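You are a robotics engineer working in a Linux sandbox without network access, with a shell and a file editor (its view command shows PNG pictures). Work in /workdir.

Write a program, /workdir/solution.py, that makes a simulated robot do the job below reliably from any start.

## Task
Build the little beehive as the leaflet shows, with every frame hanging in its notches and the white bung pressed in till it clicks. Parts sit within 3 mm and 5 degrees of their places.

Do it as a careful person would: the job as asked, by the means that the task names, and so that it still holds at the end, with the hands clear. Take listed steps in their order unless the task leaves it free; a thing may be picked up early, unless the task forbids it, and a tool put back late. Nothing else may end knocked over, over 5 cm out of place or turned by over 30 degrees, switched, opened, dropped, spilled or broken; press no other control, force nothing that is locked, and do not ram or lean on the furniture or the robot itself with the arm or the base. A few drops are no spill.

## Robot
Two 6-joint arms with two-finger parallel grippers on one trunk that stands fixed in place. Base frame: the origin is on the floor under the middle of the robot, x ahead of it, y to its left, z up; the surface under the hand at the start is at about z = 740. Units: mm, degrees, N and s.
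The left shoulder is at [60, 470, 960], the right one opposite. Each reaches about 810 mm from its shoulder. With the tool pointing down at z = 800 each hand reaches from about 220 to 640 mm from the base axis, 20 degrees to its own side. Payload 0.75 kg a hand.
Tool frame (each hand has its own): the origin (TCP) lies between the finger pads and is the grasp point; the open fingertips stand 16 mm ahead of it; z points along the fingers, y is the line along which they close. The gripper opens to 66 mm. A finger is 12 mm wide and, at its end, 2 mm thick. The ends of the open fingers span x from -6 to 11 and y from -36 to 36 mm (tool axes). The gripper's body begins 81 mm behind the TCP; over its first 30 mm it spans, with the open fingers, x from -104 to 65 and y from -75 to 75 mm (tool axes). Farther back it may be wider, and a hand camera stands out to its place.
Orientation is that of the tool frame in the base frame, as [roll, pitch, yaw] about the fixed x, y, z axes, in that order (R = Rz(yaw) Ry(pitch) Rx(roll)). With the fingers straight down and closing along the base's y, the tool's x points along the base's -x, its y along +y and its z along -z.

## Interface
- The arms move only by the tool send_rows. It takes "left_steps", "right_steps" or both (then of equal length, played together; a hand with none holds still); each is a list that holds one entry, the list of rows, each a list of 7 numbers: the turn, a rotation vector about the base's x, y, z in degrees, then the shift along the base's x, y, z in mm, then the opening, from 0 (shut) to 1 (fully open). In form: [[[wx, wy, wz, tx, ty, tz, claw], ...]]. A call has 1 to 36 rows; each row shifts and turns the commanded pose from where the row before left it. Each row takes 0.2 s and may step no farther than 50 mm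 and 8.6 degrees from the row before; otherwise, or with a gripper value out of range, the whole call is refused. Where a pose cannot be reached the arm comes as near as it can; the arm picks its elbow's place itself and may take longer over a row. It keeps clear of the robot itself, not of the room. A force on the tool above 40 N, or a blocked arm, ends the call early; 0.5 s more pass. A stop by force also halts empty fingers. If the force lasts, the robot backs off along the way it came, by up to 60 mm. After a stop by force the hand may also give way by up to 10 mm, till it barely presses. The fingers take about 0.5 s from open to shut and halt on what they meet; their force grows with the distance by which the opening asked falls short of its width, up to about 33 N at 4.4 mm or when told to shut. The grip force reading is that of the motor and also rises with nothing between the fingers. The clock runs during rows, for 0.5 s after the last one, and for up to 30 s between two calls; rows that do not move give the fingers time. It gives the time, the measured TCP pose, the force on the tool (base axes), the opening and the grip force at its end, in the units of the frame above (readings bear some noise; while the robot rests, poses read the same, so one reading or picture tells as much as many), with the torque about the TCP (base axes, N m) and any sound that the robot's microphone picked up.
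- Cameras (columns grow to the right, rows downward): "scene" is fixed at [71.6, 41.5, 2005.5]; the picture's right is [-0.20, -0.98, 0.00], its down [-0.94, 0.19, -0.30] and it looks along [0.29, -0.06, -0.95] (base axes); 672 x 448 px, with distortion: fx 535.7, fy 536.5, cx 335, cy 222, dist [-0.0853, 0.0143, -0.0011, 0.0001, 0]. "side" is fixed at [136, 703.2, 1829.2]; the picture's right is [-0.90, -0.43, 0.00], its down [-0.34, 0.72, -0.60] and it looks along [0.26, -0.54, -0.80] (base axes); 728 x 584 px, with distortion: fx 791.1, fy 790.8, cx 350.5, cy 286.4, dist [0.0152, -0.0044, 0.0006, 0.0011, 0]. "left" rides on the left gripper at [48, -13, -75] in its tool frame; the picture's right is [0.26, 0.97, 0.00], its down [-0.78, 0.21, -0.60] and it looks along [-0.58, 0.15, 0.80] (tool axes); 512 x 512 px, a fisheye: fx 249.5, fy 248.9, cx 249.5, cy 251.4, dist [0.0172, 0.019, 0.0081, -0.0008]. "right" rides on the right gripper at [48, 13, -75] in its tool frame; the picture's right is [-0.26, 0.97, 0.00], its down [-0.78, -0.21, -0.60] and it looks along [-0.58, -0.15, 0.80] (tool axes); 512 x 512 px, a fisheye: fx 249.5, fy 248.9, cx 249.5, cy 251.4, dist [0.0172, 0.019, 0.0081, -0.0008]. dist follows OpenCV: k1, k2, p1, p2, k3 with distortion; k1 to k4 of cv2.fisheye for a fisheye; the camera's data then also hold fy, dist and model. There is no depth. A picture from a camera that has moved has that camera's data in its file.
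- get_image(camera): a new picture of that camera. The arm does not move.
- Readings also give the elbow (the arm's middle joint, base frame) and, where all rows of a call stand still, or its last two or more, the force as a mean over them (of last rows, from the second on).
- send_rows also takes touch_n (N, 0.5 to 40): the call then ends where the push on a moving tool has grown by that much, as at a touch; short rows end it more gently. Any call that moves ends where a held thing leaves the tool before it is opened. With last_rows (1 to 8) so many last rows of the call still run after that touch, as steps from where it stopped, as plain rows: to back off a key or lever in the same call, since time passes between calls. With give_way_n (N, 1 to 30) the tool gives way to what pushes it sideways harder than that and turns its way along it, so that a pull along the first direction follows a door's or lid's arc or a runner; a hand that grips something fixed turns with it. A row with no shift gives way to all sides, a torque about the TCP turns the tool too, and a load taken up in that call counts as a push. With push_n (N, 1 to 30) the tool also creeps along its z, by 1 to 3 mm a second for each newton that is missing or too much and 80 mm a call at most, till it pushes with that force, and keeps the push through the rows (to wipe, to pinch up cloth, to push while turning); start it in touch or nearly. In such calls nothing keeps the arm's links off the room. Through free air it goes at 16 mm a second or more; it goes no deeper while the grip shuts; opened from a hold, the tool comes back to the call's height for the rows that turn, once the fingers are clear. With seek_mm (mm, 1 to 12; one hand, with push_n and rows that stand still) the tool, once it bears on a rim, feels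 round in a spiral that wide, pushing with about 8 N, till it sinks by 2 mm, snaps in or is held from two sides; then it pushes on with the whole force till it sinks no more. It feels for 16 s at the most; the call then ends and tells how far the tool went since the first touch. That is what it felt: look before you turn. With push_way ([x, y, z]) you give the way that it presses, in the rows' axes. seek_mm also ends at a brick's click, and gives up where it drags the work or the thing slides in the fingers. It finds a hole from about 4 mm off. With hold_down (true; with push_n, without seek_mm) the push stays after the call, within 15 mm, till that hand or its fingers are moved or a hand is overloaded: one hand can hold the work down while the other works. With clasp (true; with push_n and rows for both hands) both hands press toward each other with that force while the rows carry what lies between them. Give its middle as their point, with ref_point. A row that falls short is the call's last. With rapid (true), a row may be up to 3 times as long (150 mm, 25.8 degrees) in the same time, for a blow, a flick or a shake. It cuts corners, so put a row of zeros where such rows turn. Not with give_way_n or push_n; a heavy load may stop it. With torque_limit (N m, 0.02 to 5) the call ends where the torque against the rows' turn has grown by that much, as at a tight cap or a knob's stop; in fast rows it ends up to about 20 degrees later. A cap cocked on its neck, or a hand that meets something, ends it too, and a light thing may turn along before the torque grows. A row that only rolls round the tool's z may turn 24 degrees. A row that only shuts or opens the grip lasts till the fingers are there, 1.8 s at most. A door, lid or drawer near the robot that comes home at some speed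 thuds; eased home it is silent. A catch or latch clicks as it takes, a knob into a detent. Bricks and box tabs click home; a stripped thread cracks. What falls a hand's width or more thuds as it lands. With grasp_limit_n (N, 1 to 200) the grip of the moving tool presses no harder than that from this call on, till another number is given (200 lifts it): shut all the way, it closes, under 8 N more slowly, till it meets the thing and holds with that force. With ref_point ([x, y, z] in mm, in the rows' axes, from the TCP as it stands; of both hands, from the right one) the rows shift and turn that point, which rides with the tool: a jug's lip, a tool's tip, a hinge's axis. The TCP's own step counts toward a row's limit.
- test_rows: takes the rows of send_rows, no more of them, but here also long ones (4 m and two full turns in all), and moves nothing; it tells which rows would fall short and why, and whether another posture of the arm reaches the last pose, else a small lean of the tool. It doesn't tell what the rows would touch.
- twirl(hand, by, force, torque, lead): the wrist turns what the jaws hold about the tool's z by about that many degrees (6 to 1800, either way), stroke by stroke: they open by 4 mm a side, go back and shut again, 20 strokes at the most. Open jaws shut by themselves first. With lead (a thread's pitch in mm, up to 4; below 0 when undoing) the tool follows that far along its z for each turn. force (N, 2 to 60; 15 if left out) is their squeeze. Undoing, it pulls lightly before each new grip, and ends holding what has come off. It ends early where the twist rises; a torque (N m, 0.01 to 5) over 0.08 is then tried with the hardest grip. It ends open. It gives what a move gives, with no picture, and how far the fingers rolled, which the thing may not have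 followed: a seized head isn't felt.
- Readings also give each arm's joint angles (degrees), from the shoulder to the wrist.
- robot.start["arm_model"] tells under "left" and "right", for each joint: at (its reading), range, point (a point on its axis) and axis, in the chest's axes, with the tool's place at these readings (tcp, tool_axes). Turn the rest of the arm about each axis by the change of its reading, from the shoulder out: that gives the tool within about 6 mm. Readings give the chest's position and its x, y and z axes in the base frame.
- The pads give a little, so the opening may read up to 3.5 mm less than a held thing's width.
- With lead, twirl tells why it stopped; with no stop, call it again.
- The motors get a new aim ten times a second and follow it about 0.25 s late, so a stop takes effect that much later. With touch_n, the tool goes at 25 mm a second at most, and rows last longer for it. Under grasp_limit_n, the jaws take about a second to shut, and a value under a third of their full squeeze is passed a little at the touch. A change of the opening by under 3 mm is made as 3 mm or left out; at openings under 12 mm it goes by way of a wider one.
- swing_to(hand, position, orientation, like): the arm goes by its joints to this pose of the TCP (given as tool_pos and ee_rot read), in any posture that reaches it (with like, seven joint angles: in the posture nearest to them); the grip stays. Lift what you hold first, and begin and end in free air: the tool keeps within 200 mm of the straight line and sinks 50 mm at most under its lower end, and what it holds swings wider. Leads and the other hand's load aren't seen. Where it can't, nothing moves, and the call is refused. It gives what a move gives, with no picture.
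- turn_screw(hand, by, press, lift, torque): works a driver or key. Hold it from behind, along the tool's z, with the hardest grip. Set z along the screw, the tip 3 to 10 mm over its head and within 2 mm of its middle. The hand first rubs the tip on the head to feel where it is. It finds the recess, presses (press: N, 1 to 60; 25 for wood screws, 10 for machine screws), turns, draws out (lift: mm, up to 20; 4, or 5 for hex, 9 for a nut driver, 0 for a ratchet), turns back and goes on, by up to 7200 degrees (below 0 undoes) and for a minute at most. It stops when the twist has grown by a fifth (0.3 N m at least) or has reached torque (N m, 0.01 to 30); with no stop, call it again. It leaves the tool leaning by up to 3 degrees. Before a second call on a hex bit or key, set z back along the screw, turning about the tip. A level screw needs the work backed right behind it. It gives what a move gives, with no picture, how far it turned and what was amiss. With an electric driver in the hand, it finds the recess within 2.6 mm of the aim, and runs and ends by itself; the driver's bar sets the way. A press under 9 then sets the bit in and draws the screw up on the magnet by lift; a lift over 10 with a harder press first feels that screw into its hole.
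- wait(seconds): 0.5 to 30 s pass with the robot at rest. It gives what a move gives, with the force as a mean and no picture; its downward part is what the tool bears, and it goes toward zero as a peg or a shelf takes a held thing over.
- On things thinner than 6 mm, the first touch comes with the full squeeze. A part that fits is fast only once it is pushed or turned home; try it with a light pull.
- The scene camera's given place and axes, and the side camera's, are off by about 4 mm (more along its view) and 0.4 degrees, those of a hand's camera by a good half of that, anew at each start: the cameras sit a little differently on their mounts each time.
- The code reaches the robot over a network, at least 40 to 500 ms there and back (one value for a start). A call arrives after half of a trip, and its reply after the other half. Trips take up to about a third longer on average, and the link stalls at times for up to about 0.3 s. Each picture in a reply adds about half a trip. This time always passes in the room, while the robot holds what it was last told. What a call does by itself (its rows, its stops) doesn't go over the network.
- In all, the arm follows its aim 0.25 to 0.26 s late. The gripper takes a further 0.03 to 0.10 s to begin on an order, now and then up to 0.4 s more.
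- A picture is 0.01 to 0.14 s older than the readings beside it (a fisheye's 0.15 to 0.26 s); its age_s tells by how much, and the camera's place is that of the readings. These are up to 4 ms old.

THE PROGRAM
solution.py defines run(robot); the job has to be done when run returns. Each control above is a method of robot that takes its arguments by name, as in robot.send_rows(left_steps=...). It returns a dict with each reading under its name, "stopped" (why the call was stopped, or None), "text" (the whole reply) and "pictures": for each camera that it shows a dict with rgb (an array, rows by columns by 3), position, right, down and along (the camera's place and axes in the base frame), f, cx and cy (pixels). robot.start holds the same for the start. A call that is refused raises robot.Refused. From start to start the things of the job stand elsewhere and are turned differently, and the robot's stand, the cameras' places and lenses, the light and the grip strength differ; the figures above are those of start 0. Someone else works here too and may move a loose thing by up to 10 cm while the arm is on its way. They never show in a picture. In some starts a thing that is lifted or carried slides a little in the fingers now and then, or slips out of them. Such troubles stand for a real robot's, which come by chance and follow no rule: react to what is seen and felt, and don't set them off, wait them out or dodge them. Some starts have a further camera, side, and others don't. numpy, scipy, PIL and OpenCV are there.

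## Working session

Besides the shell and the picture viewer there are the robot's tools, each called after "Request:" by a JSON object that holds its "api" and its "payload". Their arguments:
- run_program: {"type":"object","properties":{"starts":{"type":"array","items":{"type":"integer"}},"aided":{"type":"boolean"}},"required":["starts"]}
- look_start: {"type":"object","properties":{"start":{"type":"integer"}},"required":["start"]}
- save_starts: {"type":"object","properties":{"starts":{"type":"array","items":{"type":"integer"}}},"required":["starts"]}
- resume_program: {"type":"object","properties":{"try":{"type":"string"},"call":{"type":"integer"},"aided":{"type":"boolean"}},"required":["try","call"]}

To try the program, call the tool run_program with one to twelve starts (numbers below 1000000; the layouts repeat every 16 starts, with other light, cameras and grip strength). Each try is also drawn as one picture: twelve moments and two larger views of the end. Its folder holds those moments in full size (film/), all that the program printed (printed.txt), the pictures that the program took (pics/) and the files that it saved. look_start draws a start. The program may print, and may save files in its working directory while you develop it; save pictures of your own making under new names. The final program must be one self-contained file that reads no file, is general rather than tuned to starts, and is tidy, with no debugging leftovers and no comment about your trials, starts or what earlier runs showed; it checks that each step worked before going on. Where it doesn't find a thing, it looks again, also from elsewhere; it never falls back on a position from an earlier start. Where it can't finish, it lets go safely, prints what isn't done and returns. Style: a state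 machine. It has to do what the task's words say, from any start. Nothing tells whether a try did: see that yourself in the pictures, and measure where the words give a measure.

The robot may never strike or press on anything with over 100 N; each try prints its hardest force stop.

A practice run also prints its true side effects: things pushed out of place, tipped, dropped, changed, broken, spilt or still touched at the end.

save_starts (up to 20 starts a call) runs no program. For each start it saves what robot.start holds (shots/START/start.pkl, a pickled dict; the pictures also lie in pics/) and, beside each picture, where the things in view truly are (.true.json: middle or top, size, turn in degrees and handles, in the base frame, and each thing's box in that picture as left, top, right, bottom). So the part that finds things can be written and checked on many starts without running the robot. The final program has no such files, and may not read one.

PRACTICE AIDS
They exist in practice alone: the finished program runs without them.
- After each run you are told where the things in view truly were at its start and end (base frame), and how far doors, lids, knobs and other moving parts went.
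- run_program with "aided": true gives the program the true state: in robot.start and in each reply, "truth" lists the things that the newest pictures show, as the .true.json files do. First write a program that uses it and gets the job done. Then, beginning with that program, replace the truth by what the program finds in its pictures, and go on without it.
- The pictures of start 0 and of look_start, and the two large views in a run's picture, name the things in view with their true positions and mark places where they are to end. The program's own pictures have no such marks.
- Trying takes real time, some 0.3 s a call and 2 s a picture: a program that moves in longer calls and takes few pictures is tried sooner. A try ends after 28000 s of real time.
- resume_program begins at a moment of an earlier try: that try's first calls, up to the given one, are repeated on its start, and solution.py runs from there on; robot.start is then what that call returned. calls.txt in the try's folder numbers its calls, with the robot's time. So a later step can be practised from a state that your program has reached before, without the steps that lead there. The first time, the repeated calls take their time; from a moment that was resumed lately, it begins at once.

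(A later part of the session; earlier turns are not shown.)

```bash
cd /workdir/src; cat a_base.py b_kit.py c_belief.py
```

```text
"""Builds the little beehive with two arms, in the order of its leaflet.

Pictures are matched against box models of the kit. One Kalman filter holds where every part is and how far the
arms and cameras are from their readings. The hive is slid over the table to where an arm can reach the next seat,
each part is steered into its seat by sight, and it is checked there before the next one is taken.
Units: mm, degrees, N.
"""
import collections
import functools
import itertools

import cv2
import numpy as np
from scipy import linalg, ndimage, sparse, spatial
from scipy.sparse import csgraph
from scipy.spatial.transform import Rotation

norm = np.linalg.norm
UP = np.array([0, 0, 1.0])


# ---------------------------------------------------------------------------------------------------- geometry

def pose(shift=(0, 0, 0), turn=(0, 0, 0)):
    """The 4 x 4 pose with this position and this rotation vector."""
    T = np.eye(4)
    T[:3, :3] = cv2.Rodrigues(np.radians(np.array(turn, float)))[0]
    T[:3, 3] = shift
    return T


def at(x=0, y=0, z=0, yaw=0):
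    return pose((x, y, z), (0, 0, yaw))


def turned(x=0, y=0, z=0):
    return pose(turn=(x, y, z))


def inverse(T):
    back = np.eye(4)
    back[:3, :3] = T[:3, :3].T
    back[:3, 3] = -T[:3, 3] @ T[:3, :3]
    return back


def apply(T, points):
    return np.asarray(points, float) @ T[:3, :3].T + T[:3, 3]


def turn_of(T):
    return np.degrees(Rotation.from_matrix(T[:3, :3]).as_rotvec())


def yaw_of(T):
    return np.degrees(np.arctan2(T[1, 0], T[0, 0]))


def flat(T, height):
    return at(*T[:2, 3], height, yaw_of(T))


def wrap(angle):
    return (angle + 180) % 360 - 180


def unit(v):
    return v / (norm(v, axis=-1, keepdims=True) + 1e-12)


def between(A, B, part):
    """The pose that lies this part of the way from A to B."""
    step = inverse(A) @ B
    return A @ pose(part * step[:3, 3], part * turn_of(step))


def apart(A, B):
    """Distance and angle between two poses."""
    step = inverse(A) @ B
    return norm(step[:3, 3]), norm(turn_of(step))


def adjoint(T):
    """Takes a small shift and turn in the axes of T to the same motion in the outer axes."""
    x, y, z = np.radians(T[:3, 3])
    A = np.zeros((6, 6))
    A[:3, :3] = A[3:, 3:] = T[:3, :3]
    A[:3, 3:] = np.array([[0, -z, y], [z, 0, -x], [-y, x, 0]]) @ T[:3, :3]
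    return A


# ---------------------------------------------------------------------------------------------------- the kit

TABLE_Z = 740.0

# Colours from shade to full light, in a picture that is balanced on the table's middle colour.
PALETTE = {
    'table': ((140, 108, 75), (200, 165, 120), (222, 193, 150)),
    'pine': ((160, 127, 90), (213, 182, 137), (230, 203, 160)),
    'lime': ((130, 100, 65), (223, 194, 152), (255, 235, 200)),
    'cedar': ((77, 44, 25), (154, 102, 67), (210, 158, 118)),
    'walnut': ((26, 14, 9), (99, 64, 44), (160, 118, 92)),
    'wax': ((35, 22, 4), (100, 72, 22), (212, 177, 69)),
    'yellow': ((120, 85, 18), (222, 190, 67), (252, 228, 102)),
    'orange': ((35, 8, 3), (177, 88, 31), (248, 165, 85)),
    'red': ((86, 19, 11), (184, 58, 49), (225, 110, 103)),
    'green': ((25, 40, 14), (55, 105, 52), (105, 178, 110)),
    'bottle': ((30, 48, 31), (46, 72, 50), (72, 104, 78)),
    'blue': ((36, 60, 90), (61, 104, 152), (112, 166, 220)),
    'white': ((120, 113, 100), (197, 191, 179), (270, 272, 265)),
    'zinc': ((140, 143, 150), (190, 196, 203), (221, 228, 236)),
    'steel': ((70, 50, 15), (150, 118, 40), (200, 190, 170)),
    'robot': ((10, 10, 10), (40, 40, 40), (80, 80, 82)),
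}
# How much more than wood's these colours vary when seen from near by.
SHEEN = {'wax': 1.3, 'yellow': 1.7, 'orange': 2, 'red': 2.2, 'green': 2.2, 'blue': 1.6, 'white': 1.5, 'steel': 2.5}
MATERIALS = list(PALETTE)
BACKGROUND = len(MATERIALS)

FRAME_NOTCHES = (24, -10, -44, -78)
EXCLUDER_NOTCH, HOLE_X = 48, 76
FLOOR_TOP, WALL_TOP, POST_TOP = 12, 112, 138


def box(material, x, y, z, mirror='', round_=False):
    """A box (or upright cylinder) and its mirror images. Each span is (from, to) or a half width."""
    boxes = [np.array([(-v, v) if np.isscalar(v) else sorted(v) for v in (x, y, z)], float)]
    for axis in map('xy'.index, mirror):
        boxes += [np.where(np.arange(3)[:, None] == axis, -b[:, ::-1], b) for b in boxes]
    return [(MATERIALS.index(material) if material else BACKGROUND, b, round_) for b in boxes]


def side_wall():
    notches = [(x, 9.9) for x in FRAME_NOTCHES] + [(EXCLUDER_NOTCH, 4.9)]
    ends = sorted([-100.4, 100.4] + [x + side * half for x, half in notches for side in (-1, 1)])
    return [box('white', 100.4, 5, (0, 91.6))] + [box('white', ends[i:i + 2], 5, (91.6, 100)) for i in range(0, 12, 2)]


def wall_rack():
    def rails(x, y, mirror=''):
        return [box('walnut', x, (y + side * 5.8, y + side * 11.9), (8, 19.6), mirror) for side in (-1, 1)]
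    return [box('walnut', 124, 74.3, (0, 8)), *rails(124, 0), *rails(124, 52),
            *rails((16, 31), -52, 'x'), *rails((105, 120), -52, 'x')]


POST = (FLOOR_TOP, POST_TOP - 0.6)
MODELS = {
    'floor': [box('pine', (-158.8, 118.7), 73.7, (1.5, FLOOR_TOP)),
              box('cedar', (95.3, 118.7), (67.6, 73.7), POST, 'xy'),
              box('cedar', (112.6, 118.7), (50.3, 67.6), POST, 'xy'),
              box('cedar', (101.4, 112.6), (56.4, 67.6), POST, 'xy'),
              box('cedar', (95.3, 101.4), (50.3, 56.4), POST, 'xy'),
              box('pine', (54.7, 58.6), 40, (FLOOR_TOP, FLOOR_TOP + 5)),
              box('yellow', (-157, -123.3), 50, (FLOOR_TOP, FLOOR_TOP + 0.3))],
    'side wall': side_wall(),
    'end wall': [box('blue', 56, 5, (0, 100))],
    'entrance wall': [box('yellow', 56, 5, (12, 100)), box('yellow', (15.5, 56), 5, (0, 12), 'x'),
                      box('steel', (20.7, 24.8), (-10, -5), (0, 35), 'x'),
                      box('steel', (16, 24.8), (-12.4, -10), (0, 35), 'x')],
    'gate': [box('red', 19.8, 2, (0, 52)), box('red', 11.6, (-21, -2), (40.2, 51.5)),
             box('robot', 5.5, (-2.05, 0), (0, 6.5))],
    'feeder': [box('orange', (14.1, 16.6), 53.7, (0, 84), 'x'), box('orange', 14.1, (51.5, 53.7), (0, 84), 'y'),
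               box('orange', 14.1, 5.7, (68, 84)), box('orange', 14.1, 51.5, (0, 3))],
    'excluder': [box('green', 4, 67, (-8, 0)), box('green', 1.5, 54.7, (-98, -8))],
    'frame': [box('lime', 9.1, 67, (-8, 0)), box('lime', 7.7, (46, 52.6), (-85, -8), 'y'),
              box('lime', 4.7, 46, (-85, -78.5)), box('wax', 2, 46, (-78.5, -8))],
    'crown board': [box('walnut', 112, 49, (0, 5.8)), box('walnut', 94, (49, 67), (0, 5.8), 'y'),
                    box('lime', 29.4, 7.9, (5.8, 21.6)), box(None, (65, 87), 11, (5, 5.85), round_=True)],
    'bung': [box('white', 15, 15, (6.5, 19.6), round_=True), box('white', 10.2, 10.2, (0.2, 6.5), round_=True)],
    'roof': [box('bottle', (121, 127.5), 82.7, (0, 26.4), 'x'), box('bottle', 121, (76, 82.7), (0, 26.4), 'y'),
             box('zinc', 127.5, 82.7, (26.4, 36.7)), box('cedar', 44, 8.4, (36.7, 54.7))],
    'rack': wall_rack(),
    'cradle': [box('walnut', 114.5, 66.7, (0, 7.5)), box('walnut', 114.5, (57.3, 66.7), (86.2, 102), 'y'),
               box('walnut', (100, 114.5), (57.3, 66.7), (7.5, 86.2), 'xy')],
    'block': [box('walnut', 57.4, 30, (0, 2.5)), box('walnut', (2.5, 57.4), 30, (2.5, 18)),
              box('walnut', (-57.4, 2.5), (2.6, 11.6), (2.5, 25.8), 'y')],
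    'leaflet': [box('white', (0, 298), 209, (-2, 0))],
    'table': [box('table', (100, 1200), 1200, (TABLE_Z - 100, TABLE_Z))],
    'trunk': [box('robot', 135, 560, (0, 930))],
}


class Shape:
    """A union of boxes and upright cylinders, with sample points on its edges and faces."""
    EDGE_STEP = 2.5

    def __init__(self, groups):
        materials, spans, rounds = zip(*itertools.chain(*groups))
        self.material, self.round = np.array(materials), np.array(rounds)
        self.low, self.high = np.array(spans).transpose(2, 0, 1)
        self.middle, self.half = (self.low + self.high) / 2, (self.high - self.low) / 2
        self.bounds = np.array([self.low.min(0), self.high.max(0)])
        self.corners = np.array(list(itertools.product(*self.bounds.T)))
        self.centre, self.size = pose(self.bounds.mean(0)), norm(np.ptp(self.bounds, axis=0))
        self.tumble = np.repeat([1, 130 / self.size], 3)       # the spread that moves its corners by a millimetre
        self.mass_centre = np.average(self.middle, 0, self.half.prod(1))
        self.edge, self.tangent, self.line = self.sample_edges()
        self.rank = np.arange(len(self.edge)) * 0.618034 % 1

    def sample_edges(self):
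        """Points on the outer edges, the edges' directions there, and the number of each point's edge."""
        points, tangents = [], []
        for middle, half, is_round in zip(self.middle, self.half, self.round):
            if is_round:
                a = np.linspace(0, 2 * np.pi, 36, endpoint=False)
                for end in (-1, 1):
                    points.append(middle + half * np.c_[np.cos(a), np.sin(a), np.full(36, end)])
                    tangents.append(np.c_[-np.sin(a), np.cos(a), np.zeros(36)])
                continue
            for axis, u, v in itertools.product(range(3), (-1, 1), (-1, 1)):
                n = round(2 * half[axis] / self.EDGE_STEP)
                line = np.c_[np.linspace(-1, 1, 2 * n + 1)[1::2], np.full(n, u), np.full(n, v)]
                points.append(middle + half * np.roll(line, axis, 1))
                tangents.append(np.tile(np.eye(3)[axis], (n, 1)))
        lines = np.repeat(np.arange(len(points)), [len(line) for line in points])
        points, tangents = np.vstack(points), np.vstack(tangents)
        u = np.cross(tangents, np.where(abs(tangents[:, 2:]) > 0.5, [1, 0, 0], [0, 0, 1]))
        v = np.cross(tangents, u)
        around = [self.material_at(points + 0.2 * (i * u + j * v)) for i, j in ((1, 1), (1, -1), (-1, -1), (-1, 1))]
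        a, b, c, d = around
        real = ~((a == b) & (c == d) | (a == d) & (b == c)) & (np.min(around, 0) < 0)
        return points[real], tangents[real], lines[real]

    def distances(self, points):
        """Signed distance of each point from each solid."""
        out = abs(points[:, None] - self.middle)
        out[:, self.round, 0] = norm(out[:, self.round, :2], axis=2)
        out[:, self.round, 1] = 0
        out -= self.half
        return norm(np.maximum(out, 0), axis=2) + np.minimum(out.max(2), 0)

    def material_at(self, points):
        inside = self.distances(points)[:, ::-1] < 0
        return np.where(inside.any(1), self.material[::-1][inside.argmax(1)], -1)

    def cast(self, origin, rays):
        """The rays that pass the bounds: their indices, depths, and the materials and face axes that they hit."""
        def slabs(scale, low, high):
            near, far = 0, np.inf
            for axis in range(3):
                a, b = low[:, axis, None] * scale[axis], high[:, axis, None] * scale[axis]
                near, far = np.maximum(near, np.minimum(a, b)), np.minimum(far, np.maximum(a, b))
            return near, far

        scale = np.ascontiguousarray(1 / (rays.T + 1e-12), np.float32)
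        low, high = np.float32(self.low - origin), np.float32(self.high - origin)
        index = np.flatnonzero(np.less(*slabs(scale, low.min(0)[None], high.max(0)[None])))
        scale = scale.take(index, 1)
        near, far = slabs(scale, low, high)
        for i in np.flatnonzero(self.round):
            flat, off = rays[index, :2], (origin - self.middle[i])[:2]
            a, b = (flat * flat).sum(1) + 1e-12, flat @ off
            root = np.sqrt(np.maximum(b * b - a * (off @ off - self.half[i, 0] ** 2), 0))
            near[i], far[i] = np.maximum(near[i], (-b - root) / a), np.minimum(far[i], (root - b) / a)
        near[near >= far] = np.inf
        solid = near.argmin(0)
        face = np.minimum(low[solid] * scale.T, high[solid] * scale.T).argmax(1)
        return index, near.min(0), self.material[solid], face


@functools.lru_cache(None)
def shape_of(kind):
    return Shape(MODELS[kind])


def cast(rays, placed):
    """Depth, body number, material and face that rays from the origin hit among (shape, pose) pairs."""
    depth = np.full(len(rays), np.inf)
    body, material, face = (np.full(len(rays), v) for v in (-1, BACKGROUND, -1))
    for number, (shape, T) in enumerate(placed):
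        index, d, m, f = shape.cast(inverse(T)[:3, 3], rays @ T[:3, :3])
        nearer = d < depth[index]
        index = index[nearer]
        depth[index], body[index], material[index], face[index] = d[nearer], number, m[nearer], f[nearer]
    return depth, body, material, face


def clearance(points, placed, limit=30.0):
    """The least distance, up to the limit, of points from (shape, pose) pairs; below zero inside one."""
    for shape, T in placed:
        local = (points - T[:3, 3]) @ T[:3, :3]
        reach = max(limit, 0)
        local = local[((local > shape.bounds[0] - reach) & (local < shape.bounds[1] + reach)).all(1)]
        if len(local):
            limit = min(limit, shape.distances(local).min())
    return limit


# ---------------------------------------------------------------------------------------------------- kinematics

SHOULDER = {'left': (60, 470, 960), 'right': (60, -470, 960)}
UPPER_ARM, FOREARM, HAND = np.hypot(60, 300), 300.0, 199.8
ELBOW_SET = np.degrees(np.arctan2(60, 300))
JOINT_OFFSETS = ((0, 0, 0), (0, 0, 0), (60, 0, 300), (0, 0, FOREARM), (0, 0, 0), (0, 0, HAND))
JOINT_AXES = np.eye(3)[[2, 1, 1, 2, 1, 2]]
CAMERA_MOUNT = {'left': at(47.8, -13.4, -75.5, -104.83) @ turned(x=36.63) @ turned(z=180),
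                'right': at(48.1, 12.6, -75.05, -75.17) @ turned(x=36.63) @ turned(z=180)}


def links(q):
    """The poses of an arm's six links, seen from its shoulder; the last one is the tool's."""
    return list(itertools.accumulate(map(pose, JOINT_OFFSETS, JOINT_AXES * np.asarray(q)[:, None]), np.matmul))


def joints_for(T):
    """Joint angles for tool poses seen from the shoulder; the arm is straight where one is too far."""
    x, y, z = np.moveaxis(T[..., :3, 3] - HAND * T[..., :3, 2], -1, 0)
    cosine = (x * x + y * y + z * z - UPPER_ARM ** 2 - FOREARM ** 2) / (2 * UPPER_ARM * FOREARM)
    bend = np.arccos(np.clip(cosine, -1, 1))
    slope = np.arctan2(np.hypot(x, y), z) - np.arctan2(FOREARM * np.sin(bend), UPPER_ARM + FOREARM * np.cos(bend))
    waist = np.arctan2(y, x)
    c, s = np.cos(waist)[..., None], np.sin(waist)[..., None]
    outward, across, up = c * T[..., 0, :] + s * T[..., 1, :], c * T[..., 1, :] - s * T[..., 0, :], T[..., 2, :]
    c, s = np.cos(slope + bend)[..., None], np.sin(slope + bend)[..., None]
    under, ahead = c * outward - s * up, s * outward + c * up
    q = (waist, slope, bend, np.arctan2(across[..., 2], under[..., 2]), np.arccos(np.clip(ahead[..., 2], -1, 1)),
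         np.arctan2(ahead[..., 1], -ahead[..., 0]))
    return np.degrees(np.stack(q, -1)) + (0, -ELBOW_SET, ELBOW_SET, 0, 0, 0)


def strain(q):
    """How awkward postures are: 0 if easy, 1 at the edge of what the arm can be trusted with."""
    easy = np.array([(-100, -60, 60, -130, 35, -135), (100, 60, 135, 130, 108, 135)])
    edge = np.array([(-130, -85, 28, -166, 14, -166), (130, 68, 155, 166, 122, 166)])
    bent = np.maximum((q - easy[0]) / (edge[0] - easy[0]), (q - easy[1]) / (edge[1] - easy[1])).max(-1)
    waist, upper, lower = np.radians([q[..., 0], q[..., 1] + ELBOW_SET, q[..., 1] + q[..., 2]])
    wrist = UPPER_ARM * np.exp(1j * upper) + FOREARM * np.exp(1j * lower)
    off_trunk = np.hypot(np.maximum(wrist.imag * np.cos(waist) - 55, 0), np.maximum(wrist.real + 35, 0))
    return np.maximum(np.maximum(bent, (120 - off_trunk) / 35), 0)


# ---------------------------------------------------------------------------------------------------- belief

class Belief:
    """A Kalman filter over small corrections, six numbers each, to a tree of frames."""

    def __init__(self):
        self.frames = []
        self.covariance = np.zeros((0, 0))

    def add(self, frame):
        self.frames.append(frame)
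        self.covariance = np.pad(self.covariance, (0, 6))
        return slice(len(self.covariance) - 6, len(self.covariance))

    def correct(self, change):
        for frame in self.frames:
            frame.correct(change[frame.slot])

    def save(self):
        return self.covariance.copy(), [dict(vars(frame)) for frame in self.frames]

    def restore(self, saved):
        self.covariance = saved[0].copy()
        for frame, values in zip(self.frames, saved[1]):
            frame.__dict__ = dict(values)


class Frame:
    """A frame whose pose in its parent (or in the room) is known only so well."""

    def __init__(self, belief, parent, local, spread):
        self.belief, self.slot = belief, belief.add(self)
        self.put(parent, local, spread)

    @property
    def pose(self):
        return self.parent.pose @ self.local if self.parent else self.local

    def own_motion(self):
        return adjoint(self.pose)

    def motion(self):
        """How the frame moves with each of the filter's numbers."""
        J = self.parent.motion() if self.parent else np.zeros((6, len(self.belief.covariance)))
        J[:, self.slot] += self.own_motion()
        return J

    def correct(self, change):
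        self.local = self.local @ pose(change[:3], change[3:])

    def put(self, parent, local, spread):
        """Forgets where the frame was and places it anew."""
        self.parent, self.local = parent, local
        self.belief.covariance[self.slot] = self.belief.covariance[:, self.slot] = 0
        self.loosen(spread)

    def loosen(self, spread, axes=np.eye(4)):
        """Allows that the frame has moved by about so much, along and round axes that are given in its own."""
        modes = adjoint(axes) * spread
        self.belief.covariance[self.slot, self.slot] += modes @ modes.T

    def hand_to(self, parent):
        """Lets the frame ride with another parent from where it is now."""
        T, P = self.pose, self.belief.covariance
        rows = adjoint(inverse(T)) @ (self.motion() - (parent.motion() if parent else 0))
        P[self.slot] = rows @ P
        P[:, self.slot] = P @ rows.T
        self.parent, self.local = parent, inverse(parent.pose) @ T if parent else T

    def rides_on(self, frame):
        return self is frame or self.parent is not None and self.parent.rides_on(frame)


class Joints(Frame):
    """The end of an arm; its six numbers are what the joints' readings are off by."""

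    def __init__(self, belief, shoulder):
        self.reading, self.error = np.zeros(6), np.zeros(6)
        super().__init__(belief, shoulder, np.eye(4), (1, 1, 1, 3, 3, 4))

    def read(self, q):
        self.reading, self.local = q, links(q + self.error)[-1]

    def own_motion(self):
        chain = links(self.reading + self.error)
        return np.array([adjoint(self.parent.pose @ T)[:, 3:] @ axis for T, axis in zip(chain, JOINT_AXES)]).T

    def correct(self, change):
        self.error = self.error + change
        self.read(self.reading)


class Body(Frame):
    """A thing of the kit. Of its edge samples, the last picture should have shown so many, and this part did match."""

    def __init__(self, belief, kind, parent=None, local=None, spread=(0,) * 6):
        super().__init__(belief, parent, at(z=TABLE_Z) if local is None else local, spread)
        self.kind, self.shape, self.home = kind, shape_of(kind), (self.parent, self.local)
        self.found, self.fallen, self.shown, self.match = False, False, 0, 0

    @property
    def root(self):
        return self.parent.root if isinstance(self.parent, Body) else self

    def lifted(self, T, height):
        """A part is drawn out of its slot along its own z, and picked straight up if it has fallen."""
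        return at(z=height) @ T if self.fallen else T @ at(z=height)


def shown(bodies):
    return sum(body.shown for body in bodies)


def agreement(bodies):
    """What part of the edges of some bodies the last picture confirmed."""
    return sum(body.match * body.shown for body in bodies) / max(shown(bodies), 1)


def placed(bodies, T=np.eye(4)):
    return [(body.shape, T @ body.pose) for body in bodies]
```

```bash
cd /workdir/src; cat d_sight.py
```

```text
# ---------------------------------------------------------------------------------------------------- pictures

COLOUR_LOW, COLOUR_STEP, COLOUR_BINS = np.array([3.1, -0.8, -1.2]), np.array([0.15, 0.03, 0.03]), (20, 70, 64)


def tones(logs):
    """Brightness, redness and blueness of logarithmic colours."""
    return logs @ np.array([[0, 1, 0], [1, -1, -1], [0, 0, 1]], np.float32)


def colour_bin(logs):
    cell = ((tones(logs) - COLOUR_LOW) / COLOUR_STEP + 0.5).astype(int)
    return np.ravel_multi_index(np.moveaxis(cell, -1, 0), COLOUR_BINS, mode='clip')


@functools.lru_cache(None)
def likeness():
    """How well each colour bin suits each material, from 0 to 1. Anything suits the background."""
    bins = np.indices(COLOUR_BINS).reshape(3, -1).T * COLOUR_STEP + COLOUR_LOW
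    table = np.ones((BACKGROUND + 1, len(bins)), np.float32)
    for row, colours in zip(table, PALETTE.values()):
        shade, middle, lit = np.array(colours)
        stops = 0.4 * shade, shade, middle, lit, 1.3 * lit
        ramp = np.vstack([np.linspace(*ends, 7) for ends in zip(stops, stops[1:])])
        usual = np.r_[np.geomspace(0.02, 0.3, 7), np.ones(14), np.geomspace(0.3, 0.02, 7)]
        row[:] = np.max([weight * np.exp(-0.5 * (((bins - tone) / (0.16, 0.055, 0.055)) ** 2).sum(1))
                         for weight, tone in zip(usual, tones(np.log(ramp + 25)))], 0)
    return table


@functools.lru_cache(None)
def rough_likeness():
    return likeness() ** np.float32([[0.2 / SHEEN.get(material, 1) ** 2] for material in (*MATERIALS, None)])


class Camera(Frame):
    """A camera's true place, the tint in which it shows the table, and its last tally of standing things."""
    tint, checked, shown, match = None, False, 0, 0


class Picture:
    """One picture with its lens, balanced on the table's colour, and with the robot's own dark shape masked."""

    def __init__(self, shot, camera):
        self.camera = camera
        self.focal = np.array([shot['f'], shot.get('fy', shot['f'])], float)
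        self.centre = np.array([shot['cx'], shot['cy']], float)
        self.fisheye = shot.get('model') == 'fisheye'
        self.distortion = np.array(shot.get('dist', (0,) * 5), float)
        rgb = cv2.GaussianBlur(np.float32(shot['rgb']), (0, 0), 0.6)
        self.size = np.array(rgb.shape[1::-1])
        rgb *= self.balance(rgb)
        self.logs = np.log(rgb + 25)
        soft = cv2.GaussianBlur(rgb, (0, 0), 1.0)
        dark = np.uint8((soft.max(2) < 85) & (np.ptp(soft, axis=2) < 16))
        _, label, stats, _ = cv2.connectedComponentsWithStats(cv2.morphologyEx(dark, cv2.MORPH_OPEN, np.ones((3, 3))))
        self.hidden = cv2.dilate(np.uint8((stats[:, cv2.CC_STAT_AREA] > 2000)[label] & (label > 0)), np.ones((9, 9)))

    @staticmethod
    def given_pose(shot):
        axes = np.c_[shot['right'], shot['down'], shot['along']]
        return pose(shot['position'], turn_of(axes))

    def balance(self, rgb):
        """Gains that give the commonest wood colour the table's value."""
        table = np.array(PALETTE['table'][1], np.float32)
        sample = tones(np.log(rgb[::4, ::4].reshape(-1, 3) + 1))
        sample = sample[sample[:, 0] > np.log(70)]
        if self.camera.tint is None:
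            count, red, blue = np.histogram2d(*sample[:, 1:].T, bins=50, range=((0, 0.5), (-0.65, -0.15)))
            i, j = np.unravel_index(ndimage.gaussian_filter(count, 2, mode='constant').argmax(), count.shape)
            self.camera.tint = np.array([red[i], blue[j]]) + 0.005
        wood = sample[norm(sample[:, 1:] - self.camera.tint, axis=1) < 0.04, 0]
        level = np.median(wood) if len(wood) > 100 else np.log(table[1])
        return np.float32(table / np.exp(level + np.insert(self.camera.tint, 1, 0)))

    def project(self, points):
        """Pixels of points that are given in the camera's axes."""
        k = self.distortion
        if self.fisheye:
            off = np.hypot(points[..., 0], points[..., 1]) + 1e-9
            angle = np.arctan2(off, points[..., 2])
            flat = points[..., :2] * (angle * np.polyval([*k[3::-1], 1], angle ** 2) / off)[..., None]
        else:
            x, y = np.moveaxis(np.clip(points[..., :2] / np.maximum(points[..., 2:], 1), -1.3, 1.3), -1, 0)
            r2 = x * x + y * y
            gain = 1 + r2 * (k[0] + r2 * (k[1] + r2 * k[4])) + 2 * (k[2] * y + k[3] * x)
            flat = np.stack([x * gain + k[3] * r2, y * gain + k[2] * r2], -1)
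        return flat * self.focal + self.centre

    def hide(self, corners):
        hull = cv2.convexHull(np.int32(np.rint(self.project(corners))))
        cv2.fillConvexPoly(self.hidden, hull, 1)
        cv2.polylines(self.hidden, [hull], True, 1, 4)

    def reveal_beside(self, centres, radius):
        """Ahead of a hand's own fingertips, what is dark can be the robot only toward these balls."""
        beside = np.zeros_like(self.hidden)
        ahead = beside[:int(self.centre[1] - 0.3 * self.focal[1])]
        cv2.circle(ahead, np.int32(self.centre), int(1.1 * self.focal[0]), 1, -1)
        for pixel, distance in zip(self.project(centres), norm(centres, axis=1)):
            cv2.circle(beside, np.int32(pixel), int(1.3 * self.focal[0] * radius / distance), 0, -1)
        self.hidden &= 1 - beside

    def rays(self, pixels):
        flat = ((np.asarray(pixels, float) - self.centre) / self.focal).reshape(-1, 1, 2)
        flat = (cv2.fisheye if self.fisheye else cv2).undistortPoints(flat, np.eye(3), self.distortion)[:, 0]
        return unit(np.c_[flat, np.ones(len(flat))])

    def shows(self, points):
        """Which of these points (camera axes) fall in the picture and beside the robot."""
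        pixels = self.project(points)
        column, row = np.clip(pixels, 0, self.size - 1).astype(int).T
        inside = ((pixels > 4) & (pixels < self.size - 5)).all(1) & (unit(points)[:, 2] > 0.35)
        return inside & (self.hidden[row, column] == 0)


# ---------------------------------------------------------------------------------------------------- edge matching

class Edges:
    """Sample points on the edges that a picture should show, and the evidence for them along their normals."""

    def __init__(self, picture, poses, body, line, points, tangents, sides):
        self.picture, self.body, self.sides = picture, body, sides
        self.pixel = picture.project(points)
        self.along = unit(picture.project(points + 0.1 * tangents) - self.pixel)
        self.normal = self.along[:, ::-1] * (-1, 1)
        slope = np.stack([((picture.project(points + 0.01 * e) - self.pixel) * self.normal).sum(1) * 100
                          for e in np.eye(3)], 1)
        self.share = np.where(sides[0] != sides[1], 1.0, 0.35)
        self.blur = np.hypot(1, 0.3 * norm(slope, axis=1))
        line = line * len(poses) + body
        crowd = np.bincount(line, self.share)[line]     # samples on one edge have that edge's fault in common
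        self.weight = self.share / (self.blur ** 2 + crowd * (1 + (slope ** 2).sum(1)) / 16)
        self.shift = np.zeros((len(body), 6 * len(poses)))      # pixels per small motion of each body
        motion = np.c_[slope, np.radians(np.cross(points, slope))]
        for i, T in enumerate(poses):
            self.shift[body == i, 6 * i:6 * i + 6] = motion[body == i] @ adjoint(T)

    @classmethod
    def of(cls, picture, bodies):
        view = placed(bodies, inverse(picture.camera.pose))
        samples = []
        for i, (shape, T) in enumerate(view):
            points, tangents = apply(T, shape.edge), shape.tangent @ T[:3, :3].T
            pixels_per_mm = picture.focal[0] * norm(np.cross(points, tangents), axis=1) / (points ** 2).sum(1)
            keep = np.flatnonzero(shape.rank < shape.EDGE_STEP * pixels_per_mm / (4 if picture.fisheye else 2.5))
            keep = keep[picture.shows(points[keep])]
            samples.append((np.full(len(keep), i), shape.line[keep], points[keep], tangents[keep]))
        body, line, points, tangents = map(np.concatenate, zip(*samples))
        rays = unit(points)
        aside = np.cross(rays, tangents)
        seen = (cast(rays, view)[0] > norm(points, axis=1) - 0.8) & (norm(aside, axis=1) > 0.15)
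        body, line, points, tangents, rays, aside = (v[seen] for v in (body, line, points, tangents, rays, unit(aside)))
        hits = [cast(unit(rays + side / picture.focal[0] * aside), view)[1:] for side in (-1.2, 1.2)]
        owner, material, face = np.array(hits).transpose(1, 0, 2)
        keep = ((material[0] != material[1]) | (face[0] != face[1])) & (owner == body).any(0)
        poses = [T for _, T in view]
        return cls(picture, poses, body[keep], line[keep], points[keep], tangents[keep], material[:, keep])

    def scan(self, reach, masked=True):
        """Measures, every half pixel up to reach on both sides, the contrast and how like the edge it looks."""
        steps = np.arange(-reach - 2, reach + 2.01, 0.5)
        line = self.pixel[:, None] + steps[:, None] * self.normal[:, None]
        logs = sum(cv2.remap(self.picture.logs, np.float32(line + off * self.along[:, None]), None, cv2.INTER_CUBIC,
                             borderMode=cv2.BORDER_REPLICATE) for off in (-1.3, 0, 1.3)) / 3
        change = (logs[:, 6:-2] - logs[:, 2:-6]) / 2
        self.steps = steps[4:-4]
        self.contrast = np.sqrt(change.mean(2) ** 2 + 6 * change.var(2))
        bins, table = colour_bin(logs), rough_likeness()
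        suits = table[self.sides[0][:, None], bins[:, :-8]] * table[self.sides[1][:, None], bins[:, 8:]]
        self.evidence = self.contrast ** 2 / (self.contrast ** 2 + 0.045 ** 2) * (0.15 + 0.85 * suits)
        if masked:
            self.evidence *= cv2.remap(self.picture.hidden, np.float32(line[:, 4:-4]), None, cv2.INTER_NEAREST) == 0

    def search(self, rows, start, modes, rng):
        """The mix of modes (pixels per sample, unit prior) that lays these samples best on the evidence."""
        spread = np.sqrt((modes ** 2).sum(1).mean())
        if spread < 1.2:
            return np.zeros(modes.shape[1])
        every = slice(None, None, len(rows) // 500 + 1)
        rows, start, modes = rows[every], start[every], modes[every]
        evidence = self.evidence[rows] - ndimage.uniform_filter1d(self.evidence[rows], 41, 1)
        mean, scatter = np.zeros(modes.shape[1]), 1.5 * np.eye(modes.shape[1])
        for blur in np.geomspace(np.clip(spread, 2, 6), 1.5, 6):
            mixes = rng.multivariate_normal(mean, scatter, 600, check_valid='ignore')
            index = np.clip((mixes @ modes.T + start - self.steps[0]) * 2 + 0.5, 0, len(self.steps) - 1).astype(int)
            score = ndimage.gaussian_filter1d(evidence, blur, 1)[np.arange(len(rows)), index] @ self.share[rows]
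            best = mixes[np.argsort(0.003 * (mixes ** 2).sum(1) - score / (self.share[rows].sum() + 10))[:25]]
            mean, scatter = best.mean(0), 1.2 * np.cov(best.T)
        return best[0]

    def nearest(self, expected, width):
        """For each sample the offset of the likeliest contrast peak near the expected one, and its evidence."""
        c = self.contrast
        peak = (c[:, 1:-1] > c[:, :-2]) & (c[:, 1:-1] >= c[:, 2:])
        worth = peak * self.evidence[:, 1:-1]
        pull = np.exp(-0.5 * ((self.steps[1:-1] - expected[:, None]) / width[:, None]) ** 2)
        i, j = np.arange(len(c)), (worth * c[:, 1:-1] ** 0.3 * pull).argmax(1)
        before, top, after = c[i, j], c[i, j + 1], c[i, j + 2]
        fraction = np.clip((after - before) / (2 * top - before - after + 1e-9), -1, 1)
        return self.steps[j + 1] + 0.25 * fraction, worth[i, j]

    def fit(self, prior, motion, origin, widths):
        """Robust fit of the bodies' motions. Gives them, their information, and each body's samples and match."""
        count = len(prior) // 6
        expected = np.bincount(self.body, self.share, count)
        trusted = np.ones(count)
        unsure = np.zeros(len(self.body))
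        for width in widths:
            width = np.hypot(width, 3 * unsure)
            offset, worth = self.nearest(self.shift @ (motion - origin), width)
            offset += self.shift @ origin
            for _ in range(3):
                miss = 2 * (offset - self.shift @ motion) / width
                weight = trusted[self.body] * self.weight * worth / (1 + miss ** 2) ** 2
                information = self.shift.T @ (self.shift * weight[:, None])
                shrink = np.eye(len(prior)) + prior @ information
                motion = np.linalg.solve(shrink, prior @ self.shift.T @ (weight * offset))
            unsure = np.sqrt((self.shift @ np.linalg.solve(shrink, prior) * self.shift).sum(1))
            agrees = np.minimum(2 * worth, 1) * self.share * (abs(offset - self.shift @ motion) < self.blur)
            match = np.bincount(self.body, agrees, count) / np.maximum(expected, 1)
            trusted = np.interp(match, (POOR_MATCH + 0.08, GOOD_MATCH), (0, 1)) * (expected >= 8)
        return motion, information, expected * (expected >= 8), match * (expected >= 8)


POOR_MATCH, GOOD_MATCH, SURE_MATCH = 0.24, 0.45, 0.85
FINGER_OUTLINE = (((-13.7, 36.6, -15), (-1.5, 32.9, 15.8)), ((-1.5, 32.9, 15.8), (8.4, 33.1, 15.7)),
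                  ((7.9, 37.1, 15), (12.5, 46.8, -8)))


def root_of(covariance):
    values, vectors = np.linalg.eigh(covariance)
    return vectors * np.sqrt(np.maximum(values, 1e-10))


def model_error(frame, camera):
    """The covariance of what small faults of a model do to its pose in a picture."""
    size = frame.shape.size if isinstance(frame, Body) else 340
    distance = np.r_[1.3 / size * (inverse(frame.pose) @ camera.pose)[:3, 3], 0, 0, 0]
    return np.diag(np.repeat((0.14, 27 / size), 3) ** 2) + np.outer(distance, distance)


class Sighting:
    """Brings the belief in line with one picture of some frames."""

    def __init__(self, picture, frames):
        self.picture, self.frames, self.belief = picture, frames, picture.camera.belief
        self.eye = picture.camera.motion()
        self.rows = np.vstack([adjoint(inverse(f.pose)) @ (f.motion() - self.eye) for f in frames])
        self.gain = self.belief.covariance @ self.rows.T
        self.prior = self.rows @ self.gain + linalg.block_diag(*(model_error(f, picture.camera) for f in frames))
        self.applied = np.zeros(len(self.gain))

    def adopt(self, motion, information=None):
        change = self.gain @ np.linalg.solve(self.prior, motion)
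        self.belief.correct(change - self.applied)
        self.applied = change
        if information is not None:
            learnt = np.linalg.solve(np.eye(len(motion)) + information @ self.prior, information)
            P = self.belief.covariance - self.gain @ learnt @ self.gain.T
            self.belief.covariance = (P + P.T) / 2

    def rough_motion(self, edges, rng):
        """Searches first for the camera's error, which all bodies share, then for each body's own."""
        P = self.belief.covariance
        eye = adjoint(inverse(self.picture.camera.pose)) @ self.eye
        shared = np.linalg.solve(root_of(eye @ P @ eye.T), eye @ self.gain).T
        own = self.prior - shared @ shared.T
        motion = shared @ edges.search(np.arange(len(edges.body)), np.zeros(len(edges.body)), edges.shift @ shared, rng)
        for i in np.flatnonzero(np.bincount(edges.body) > 12):
            rows, part = np.flatnonzero(edges.body == i), slice(6 * i, 6 * i + 6)
            modes = root_of(own[part, part])
            motion[part] += modes @ edges.search(rows, edges.shift[rows] @ motion, edges.shift[rows, part] @ modes, rng)
        return motion

    def match_bodies(self, rng):
        for body in self.frames:
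            body.shown = body.match = 0
        edges = Edges.of(self.picture, self.frames)
        if len(edges.body) < 12:
            return
        spread = np.sqrt(np.percentile((edges.shift @ self.prior * edges.shift).sum(1), 98))
        edges.scan(int(np.clip(3 * spread + 4, 8, 45)))
        motion = self.rough_motion(edges, rng)
        motion = edges.fit(self.prior, motion, 0 * motion, (3, 2))[0]
        self.adopt(motion)
        edges = Edges.of(self.picture, self.frames)
        if len(edges.body) < 12:
            return self.adopt(0 * motion)
        edges.scan(5)
        motion, information, *counts = edges.fit(self.prior, motion, self.rows @ self.applied, (2, 1.5, 1.5))
        self.adopt(motion, information)
        for body, shown, match in zip(self.frames, *counts):
            body.shown, body.match = shown, match

    def match_fingers(self, rng):
        """Finds how a hand's camera sits, from the outline of the fully open fingers."""
        T = inverse(self.picture.camera.local)
        lines = np.array([np.array(line)[::side] * (1, side, 1) for side in (1, -1) for line in FINGER_OUTLINE])
        points = np.linspace(lines[:, 0], lines[:, 1], 12)[2:-2].reshape(-1, 3)
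        tangents = np.tile(unit(lines[:, 1] - lines[:, 0]), (8, 1))
        sides = np.repeat([[BACKGROUND], [MATERIALS.index('robot')]], len(points), 1)
        rows, zeros = np.arange(len(points)), np.zeros(len(points), int)
        edges = Edges(self.picture, [T], zeros, rows, apply(T, points), tangents @ T[:3, :3].T, sides)
        edges.scan(25, masked=False)
        modes = root_of(self.prior)
        motion = modes @ edges.search(rows, zeros, edges.shift @ modes, rng)
        motion, information, _, (match,) = edges.fit(self.prior, motion, 0 * motion, (3, 2))
        if match > 0.7:
            self.adopt(motion, information / 4)
        return match > 0.7
```

```bash
cd /workdir/src; cat e_find.py
```

```text
# ---------------------------------------------------------------------------------------------------- finding things

WORK_AREA = np.array([(120, -700), (1000, 600)])
WHOLE_AREA = np.c_[WORK_AREA[[0, 1, 1, 0], 0], WORK_AREA[[0, 0, 1, 1], 1]]


class Template:
    """Points with their materials on a thing, and just outside its outline, as seen from each of many sides."""
    INSIDE, OUTSIDE, GRID = 140, 90, 80

    def __init__(self, parts, rng):
        corners = np.vstack([apply(T, shape.corners) for shape, T in parts])
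        self.middle, self.radius = (corners.min(0) + corners.max(0)) / 2, norm(np.ptp(corners, axis=0)) / 2
        up, around = np.linspace(0.995, 0.35, 36), np.arange(36) * 2.4
        self.sides = np.c_[np.sqrt(1 - up * up) * np.cos(around), np.sqrt(1 - up * up) * np.sin(around), up]
        self.points, self.material = map(np.array, zip(*(self.view(parts, side, rng) for side in self.sides)))

    def view(self, parts, side, rng):
        eye, right = self.middle + 1000 * side, unit(np.cross(side, (0, 0, 1)))
        ticks, cell = np.linspace(-self.radius - 12, self.radius + 12, self.GRID, retstep=True)
        rays = unit(ticks[:, None, None] * right + ticks[:, None] * np.cross(side, right) - 1000 * side).reshape(-1, 3)
        depth, body, material, _ = cast(rays, [(shape, pose(-eye) @ T) for shape, T in parts])
        gap, (row, column) = ndimage.distance_transform_edt(body.reshape(self.GRID, -1) < 0, cell, return_indices=True)
        chance = (body >= 0) * (np.bincount(material, body >= 0)[material] + 10) ** -0.85     # rare colours tell most
        chance[np.isin(material, [MATERIALS.index('lime'), MATERIALS.index('pine'), BACKGROUND])] /= 3.5
        chosen = np.r_[rng.choice(len(rays), self.INSIDE, p=chance / chance.sum()),
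                       np.resize(rng.permutation(np.flatnonzero((gap > 4) & (gap < 13))), self.OUTSIDE)]
        source = (row * self.GRID + column).ravel()[chosen]
        return np.float32(eye + rays[chosen] * depth[source, None]), material[source]


def table_spots(picture, rays, height=TABLE_Z):
    eye = picture.camera.pose
    rays = rays @ eye[:3, :3].T
    return eye[:2, 3] + rays[:, :2] * (height - eye[2, 3]) / np.minimum(rays[:, 2:], -0.05)


def table_outline(picture):
    """The convex outline of the wood that a picture shows in front of the robot."""
    wood = np.uint8(likeness()[MATERIALS.index('table'), colour_bin(picture.logs)] > 0.3)
    label = cv2.connectedComponents(cv2.morphologyEx(wood, cv2.MORPH_OPEN, np.ones((9, 9))))[1]
    row, column = np.nonzero(label)
    spots, label = table_spots(picture, picture.rays(np.c_[column, row])), label[row, column]
    near = np.isin(label, label[norm(spots - WORK_AREA.mean(0), axis=1) < 400])
    return cv2.convexHull(np.float32(spots[near & margin_in(WHOLE_AREA, spots, 0)]))[:, 0]


def margin_in(hull, spots, margin):
    """Which spots lie so far inside a convex outline."""
    inward = unit(np.roll(hull, -1, 0) - hull)[:, ::-1] * (-1, 1)
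    return (spots @ inward.T - (hull * inward).sum(1)).min(1) > margin


class Finder:
    """Searches a whole picture for a thing that rests on the table, by its colours and outline."""

    def __init__(self, picture, table, rng):
        self.picture, self.table, self.rng = picture, table, rng
        self.bins = colour_bin(picture.logs)
        self.pixels = np.indices(self.bins.shape)[::-1, ::2, ::2].reshape(2, -1).T
        self.rays = picture.rays(self.pixels)
        self.open = picture.hidden == 0
        over_table = margin_in(table, table_spots(picture, self.rays), 0)
        count = np.bincount(self.bins[::2, ::2].ravel(), over_table + 0.01, np.prod(COLOUR_BINS)).reshape(COLOUR_BINS)
        common = ndimage.gaussian_filter(count / count.sum(), (1, 1.8, 1.8)).ravel()
        telling = likeness() / likeness().sum(1, keepdims=True) / (common + 2e-5)
        bare = likeness()[MATERIALS.index('table')] ** 0.3
        self.odds = np.minimum(np.log(telling + 0.25 + (1 - bare) * likeness() ** 0.15), 2)
        self.odds[BACKGROUND] = 2 * bare - 1

    def leave_out(self, bodies):
        """Pixels that these bodies account for count neither for nor against another."""
        covered = np.zeros(self.bins.shape, np.uint8)
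        column, row = self.pixels[cast(self.rays, placed(bodies, inverse(self.picture.camera.pose)))[1] >= 0].T
        covered[row, column] = 1
        self.open &= cv2.dilate(covered, np.ones((4, 4))) == 0

    def score(self, template, guesses):
        """How well the picture bears out guesses (x, y, yaw) of the template's middle."""
        eye = self.picture.camera.pose
        turns = Rotation.from_euler('z', guesses[:, 2:], degrees=True).as_matrix()
        offset = np.c_[guesses[:, :2], np.full(len(guesses), template.middle[2])] - eye[:3, 3]
        side = (np.einsum('nij,ni->nj', turns, offset) @ template.sides.T).argmin(1)
        points = (template.points[side] - template.middle) @ (eye[:3, :3].T @ turns).transpose(0, 2, 1)
        pixels = np.rint(self.picture.project(points + (offset @ eye[:3, :3])[:, None])).astype(int)
        inside = np.clip(pixels, 0, self.picture.size - 1)
        row, column = inside[..., 1], inside[..., 0]
        bins, counts = self.bins[row, column], self.open[row, column] & (inside == pixels).all(2)
        own, table = self.odds[template.material[side], bins] * counts, self.odds[BACKGROUND, bins] * counts
        score = own[:, :template.INSIDE].mean(1) + (0.7 * table - 0.5 * np.maximum(own, 0))[:, template.INSIDE:].mean(1)
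        return np.where(margin_in(self.table, guesses[:, :2], 14), score, -1)

    def guesses(self, template, count, spot, within, turn):
        """Places that put some point of the thing on a pixel of that point's colour."""
        spots = table_spots(self.picture, self.rays, template.middle[2])
        column, row = self.pixels.T
        usable = self.open[row, column] & margin_in(self.table, spots, -20)
        usable &= norm(spots - spot, axis=1) < within + template.radius
        points, materials = template.points[:, :template.INSIDE], template.material[:, :template.INSIDE]
        kinds = np.setdiff1d(materials, BACKGROUND)
        found = [np.zeros((0, 3))]
        for material in kinds:
            chance = usable * np.maximum(self.odds[material, self.bins[row, column]], 0) ** 4
            if chance.any():
                rays = self.rng.choice(self.rays, count // len(kinds), p=chance / chance.sum())
                point = self.rng.choice(points[materials == material], len(rays))
                yaw = self.rng.uniform(-turn, turn, (len(rays), 1))
                lever = Rotation.from_euler('z', yaw, degrees=True).apply(template.middle - point)
                found.append(np.c_[table_spots(self.picture, rays, point[:, 2:]) + lever[:, :2], yaw])
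        found = np.vstack(found)
        return found[margin_in(self.table, found[:, :2], 5) & (norm(found[:, :2] - spot, axis=1) < within)]

    def climb(self, template, guesses, count, steps):
        """Improves the best few of some guesses that differ from each other."""
        guesses = guesses[np.argsort(-self.score(template, guesses))]
        scale, peaks = np.array([1, 1, np.degrees(1 / template.radius)]), []
        while len(guesses) and len(peaks) < count:
            best, off = guesses[:1], guesses - guesses[0]
            guesses = guesses[(norm(off[:, :2], axis=1) > 20) | (abs(wrap(off[:, 2])) > 40 * scale[2])]
            for step in steps:
                near = np.vstack([best, self.rng.choice(best, 60) + self.rng.normal(0, step, (60, 3)) * scale])
                best = near[np.argsort(-self.score(template, near))[:5]]
            peaks.append(best[0])
        return np.array(peaks)

    def find(self, parts, spot, within, turn):
        """Scores and shifts over the table that fit these (shape, pose) pairs to the picture."""
        template = Template(parts, self.rng)
        guesses = self.guesses(template, 5000, spot, within, turn)
        if not len(guesses):
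            return []
        guesses = self.climb(template, self.climb(template, guesses, 25, (20, 12, 7)), 5, (10, 6, 4, 2.5, 1.5))
        scores = self.score(template, guesses)
        return [(score, at(x, y, 0, yaw) @ at(*-template.middle[:2]))
                for score, (x, y, yaw) in zip(scores, guesses) if score > max(0.3, scores.max() - 0.6)]


class Clues:
    """What each pixel of a picture says about a missing part, against what the known things would show there."""

    def __init__(self, picture, known, table):
        self.picture, self.eye, bins = picture, picture.camera.pose, colour_bin(picture.logs)
        picture.camera = Camera(picture.camera.belief, None, self.eye, (0.3, 0.3, 0.3, 0.1, 0.1, 0.1))     # stays here
        self.rays = picture.rays(np.indices(bins.shape)[::-1].reshape(2, -1).T)
        depth, body, material, _ = cast(self.rays, placed(known, inverse(self.eye)))
        material[(body < 0) & margin_in(table, table_spots(picture, self.rays), 0)] = MATERIALS.index('table')
        self.depth, self.bins, self.suits = depth.reshape(bins.shape), bins, np.log(likeness() ** 0.4 + 0.1)
        self.expected = self.suits[material.reshape(bins.shape), bins]
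        soft = np.uint8(np.clip(90 * cv2.GaussianBlur(picture.logs, (0, 0), 1.2) - 280, 0, 255))
        self.contours = (cv2.Canny(soft, 27, 50, L2gradient=True) > 0) & (picture.hidden == 0)

    def odds(self, points, materials):
        """How much the picture speaks for these materials at these points of the room."""
        seen = apply(inverse(self.eye), points)
        pixels = np.rint(self.picture.project(seen)).astype(int)
        inside = np.clip(pixels, 0, self.picture.size - 1)
        at_pixels = inside[..., 1], inside[..., 0]
        counts = (inside == pixels).all(-1) & (norm(seen, axis=-1) < self.depth[at_pixels] + 3)
        counts &= self.picture.hidden[at_pixels] == 0
        return counts * (self.suits[materials, self.bins[at_pixels]] - self.expected[at_pixels])

    def stray_edges(self, part):
        """The length, in edge samples, of the contours that cross what should be a part's plain faces."""
        depth = cast(self.rays, placed([part], inverse(self.eye)))[0].reshape(self.depth.shape)
        plain = cv2.erode(np.uint8(depth < self.depth), np.ones((5, 5)))
        for pixel in np.int32(np.rint(Edges.of(self.picture, [part]).pixel)):
            cv2.circle(plain, pixel, 3, 0, -1)
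        return (plain & self.contours).sum() / 4


class FallFinder:
    """Searches the clues of several pictures at once for a part that has fallen and may lie or lean in any way."""
    SAMPLES = 400
    QUARTER_TURNS = Rotation.create_group('O')

    def __init__(self, part, others, rng):
        self.part, self.others, self.rng, self.clues, self.top_score, shape = part, others, rng, [], 1, part.shape
        areas = shape.half.prod(1, keepdims=True) / shape.half
        solid, axis = np.unravel_index(rng.choice(areas.size, self.SAMPLES, p=areas.ravel() / areas.sum()), areas.shape)
        inner, across = rng.uniform(-1, 1, (self.SAMPLES, 3)), np.eye(3)[axis]
        normals, curved = across * np.sign(inner), shape.round[solid] & (axis < 2)
        normals[curved], across[curved] = unit(inner[curved] * (1, 1, 0)), (1, 1, 0)
        points = shape.middle[solid] + shape.half[solid] * np.where(across, normals, inner)
        outer = np.all([(shape.material_at(points + step * normals) < 0) == (step > 0) for step in range(-1, 32, 2)], 0)
        self.points, self.normals = apply(inverse(shape.centre), points[outer]), normals[outer]
        self.material, self.last, self.origin = shape.material[solid[outer]], part.pose, part.pose[:2, 3]

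    def score(self, spots, turns, count=200):
        """How well the colours bear out so many of the part's points, with its centre at spots and so turned."""
        matrices, total = turns.inv().as_matrix(), 0
        points, normals = self.points[:count] @ matrices + spots[:, None], self.normals[:count] @ matrices
        for clues in self.clues:
            facing = np.maximum((unit(clues.eye[:3, 3] - points) * normals).sum(2), 0)
            total += (clues.odds(points, self.material[:count]) * facing).mean(1)
        nearness = 1 / (1 + (norm(spots[:, :2] - self.origin, axis=1) / 250) ** 2)
        return nearness * total / len(self.clues) - (points[..., 2] < TABLE_Z - 2).mean(1)

    def colour_score(self, T):
        return self.score((T @ self.part.shape.centre)[None, :3, 3], Rotation.from_matrix(T[None, :3, :3]))[0]

    def guesses(self, count):
        """Places that put some point of the part where the pictures show that point's colour."""
        rng, trials = self.rng, 40 * count
        marks = np.c_[rng.normal(self.origin, 100, (trials, 2)), TABLE_Z + rng.triangular(0, 0, 160, trials)]
        which = rng.integers(len(self.points), size=trials)
        votes = sum(clues.odds(marks, self.material[which]) for clues in self.clues)
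        chosen = np.argsort(-votes)[np.int32(600 * rng.random(count) ** 3)]
        turns = (Rotation.from_euler('z', rng.uniform(0, 2 * np.pi, (count, 1)))
                 * Rotation.from_rotvec(rng.normal(0, 0.35, (count, 3)) * rng.integers(2, size=(count, 1)))
                 * self.QUARTER_TURNS[rng.integers(24, size=count)])
        return marks[chosen] - turns.apply(self.points[which[chosen]]), turns

    def climb(self, spots, turns, steps):
        """Improves each of some guesses, and gives them with the best first."""
        best, radius = np.arange(len(spots)), norm(self.points, axis=1).mean()
        for step in steps:
            tries = np.repeat(best, 20)
            moves = self.rng.normal(0, step, (2, len(tries), 3)) * (np.arange(len(tries)) % 20 > 0)[:, None]
            spots, turns = spots[tries] + radius * moves[0], turns[tries] * Rotation.from_rotvec(moves[1])
            scores = self.score(spots, turns)
            best = scores.reshape(-1, 20).argmax(1) + np.arange(0, len(tries), 20)
        best = best[np.argsort(-scores[best])]
        return spots[best], turns[best]

    def by_colour(self):
        """The poses that suit the colours best: each of the two likeliest places, turned every way."""
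        spots, turns = self.guesses(6000)
        best = np.argsort(-self.score(spots, turns, 80))[:60]
        spots, turns = self.climb(spots[best], turns[best], np.geomspace(0.2, 0.03, 12))
        places = np.repeat([0, (norm(spots - spots[0], axis=1) > 20).argmax()], 24)
        turns = turns[places] * self.QUARTER_TURNS[np.arange(48) % 24]
        spots, turns = self.climb(spots[places], turns, np.geomspace(0.1, 0.02, 8))
        return [T @ inverse(self.part.shape.centre) for T in map(pose, spots[:16], turns.as_rotvec(degrees=True))]

    def tipped(self, T):
        """The pose into which the part would tip from this one on the bare table."""
        shape, turn = self.part.shape, pose(turn=turn_of(T))
        points = shape.edge - shape.mass_centre
        for step in np.geomspace(8, 0.2, 16):
            turns = [turn] + [turned(*tilt) @ turn for tilt in self.rng.normal(0, step, (12, 2))]
            turn = max(turns, key=lambda turn: apply(turn, points)[:, 2].min())
        height = TABLE_Z - apply(turn, points)[:, 2].min()
        return at(*apply(T, shape.mass_centre)[:2], height) @ turn @ pose(-shape.mass_centre)

    def fit(self, T, propped):
        """Fits the part's edges to the hands' views from a pose on, as it lies on the table or is propped on things."""
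        part, shape, saved = self.part, self.part.shape, self.part.belief.save()
        near = [body for body in self.others if clearance(apply(T, shape.corners), placed([body]), 60) < 60]
        views = [clues for clues in self.clues if clues.picture.fisheye]
        T, freedom = (T, shape.tumble) if propped else (self.tipped(T), shape.tumble * ON_TABLE)
        for spread in (6, 3, 2):
            part.belief.restore(saved)
            part.put(None, T, 0.3 * shape.tumble)
            part.loosen(spread * freedom, shape.centre @ pose(turn=-turn_of(T)))
            count = matched = 0
            for view in self.rng.permutation(views):
                Sighting(view.picture, [part, *near]).match_bodies(self.rng)
                count, matched = count + part.shown, matched + part.shown * part.match
            T = part.local
        edges = (matched - 0.55 * count - sum(view.stray_edges(part) for view in views)) / shape.size
        colours = min(self.colour_score(T) / self.top_score, 0.7)
        gap = abs(clearance(apply(T, skin(part.kind)), placed(near), 8))
        likely = 0.05 * (T[2, 2] + np.cos(np.radians(apart(self.last, T)[1])) - propped * max(gap, 1.5))
        part.belief.restore(saved)
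        dev_weigh(self, T, colours + likely, edges, count, matched)  # DEV
        return edges + colours + likely, matched / (count + 10), T

    def best_fit(self, poses, *rivals):
        fits = itertools.starmap(self.fit, itertools.product(poses, (False, True)))
        return max(*fits, *rivals, key=lambda fit: fit[0])

    def settle(self):
        """Puts the part where it most likely is, and gives how well its edges match there."""
        part, centre, poses = self.part, self.part.shape.centre, self.by_colour()
        self.top_score = max(self.colour_score(poses[0]), 0.02)
        best = self.best_fit([part.pose, *poses])
        flips = [best[2] @ centre @ turned(*turn) @ inverse(centre) for turn in 180 * np.eye(3)]
        _, match, T = self.best_fit([*flips, flat(best[2] @ centre, TABLE_Z)], best)
        part.put(None, T, np.zeros(6))
        part.loosen(part.shape.tumble, centre)
        return match
```

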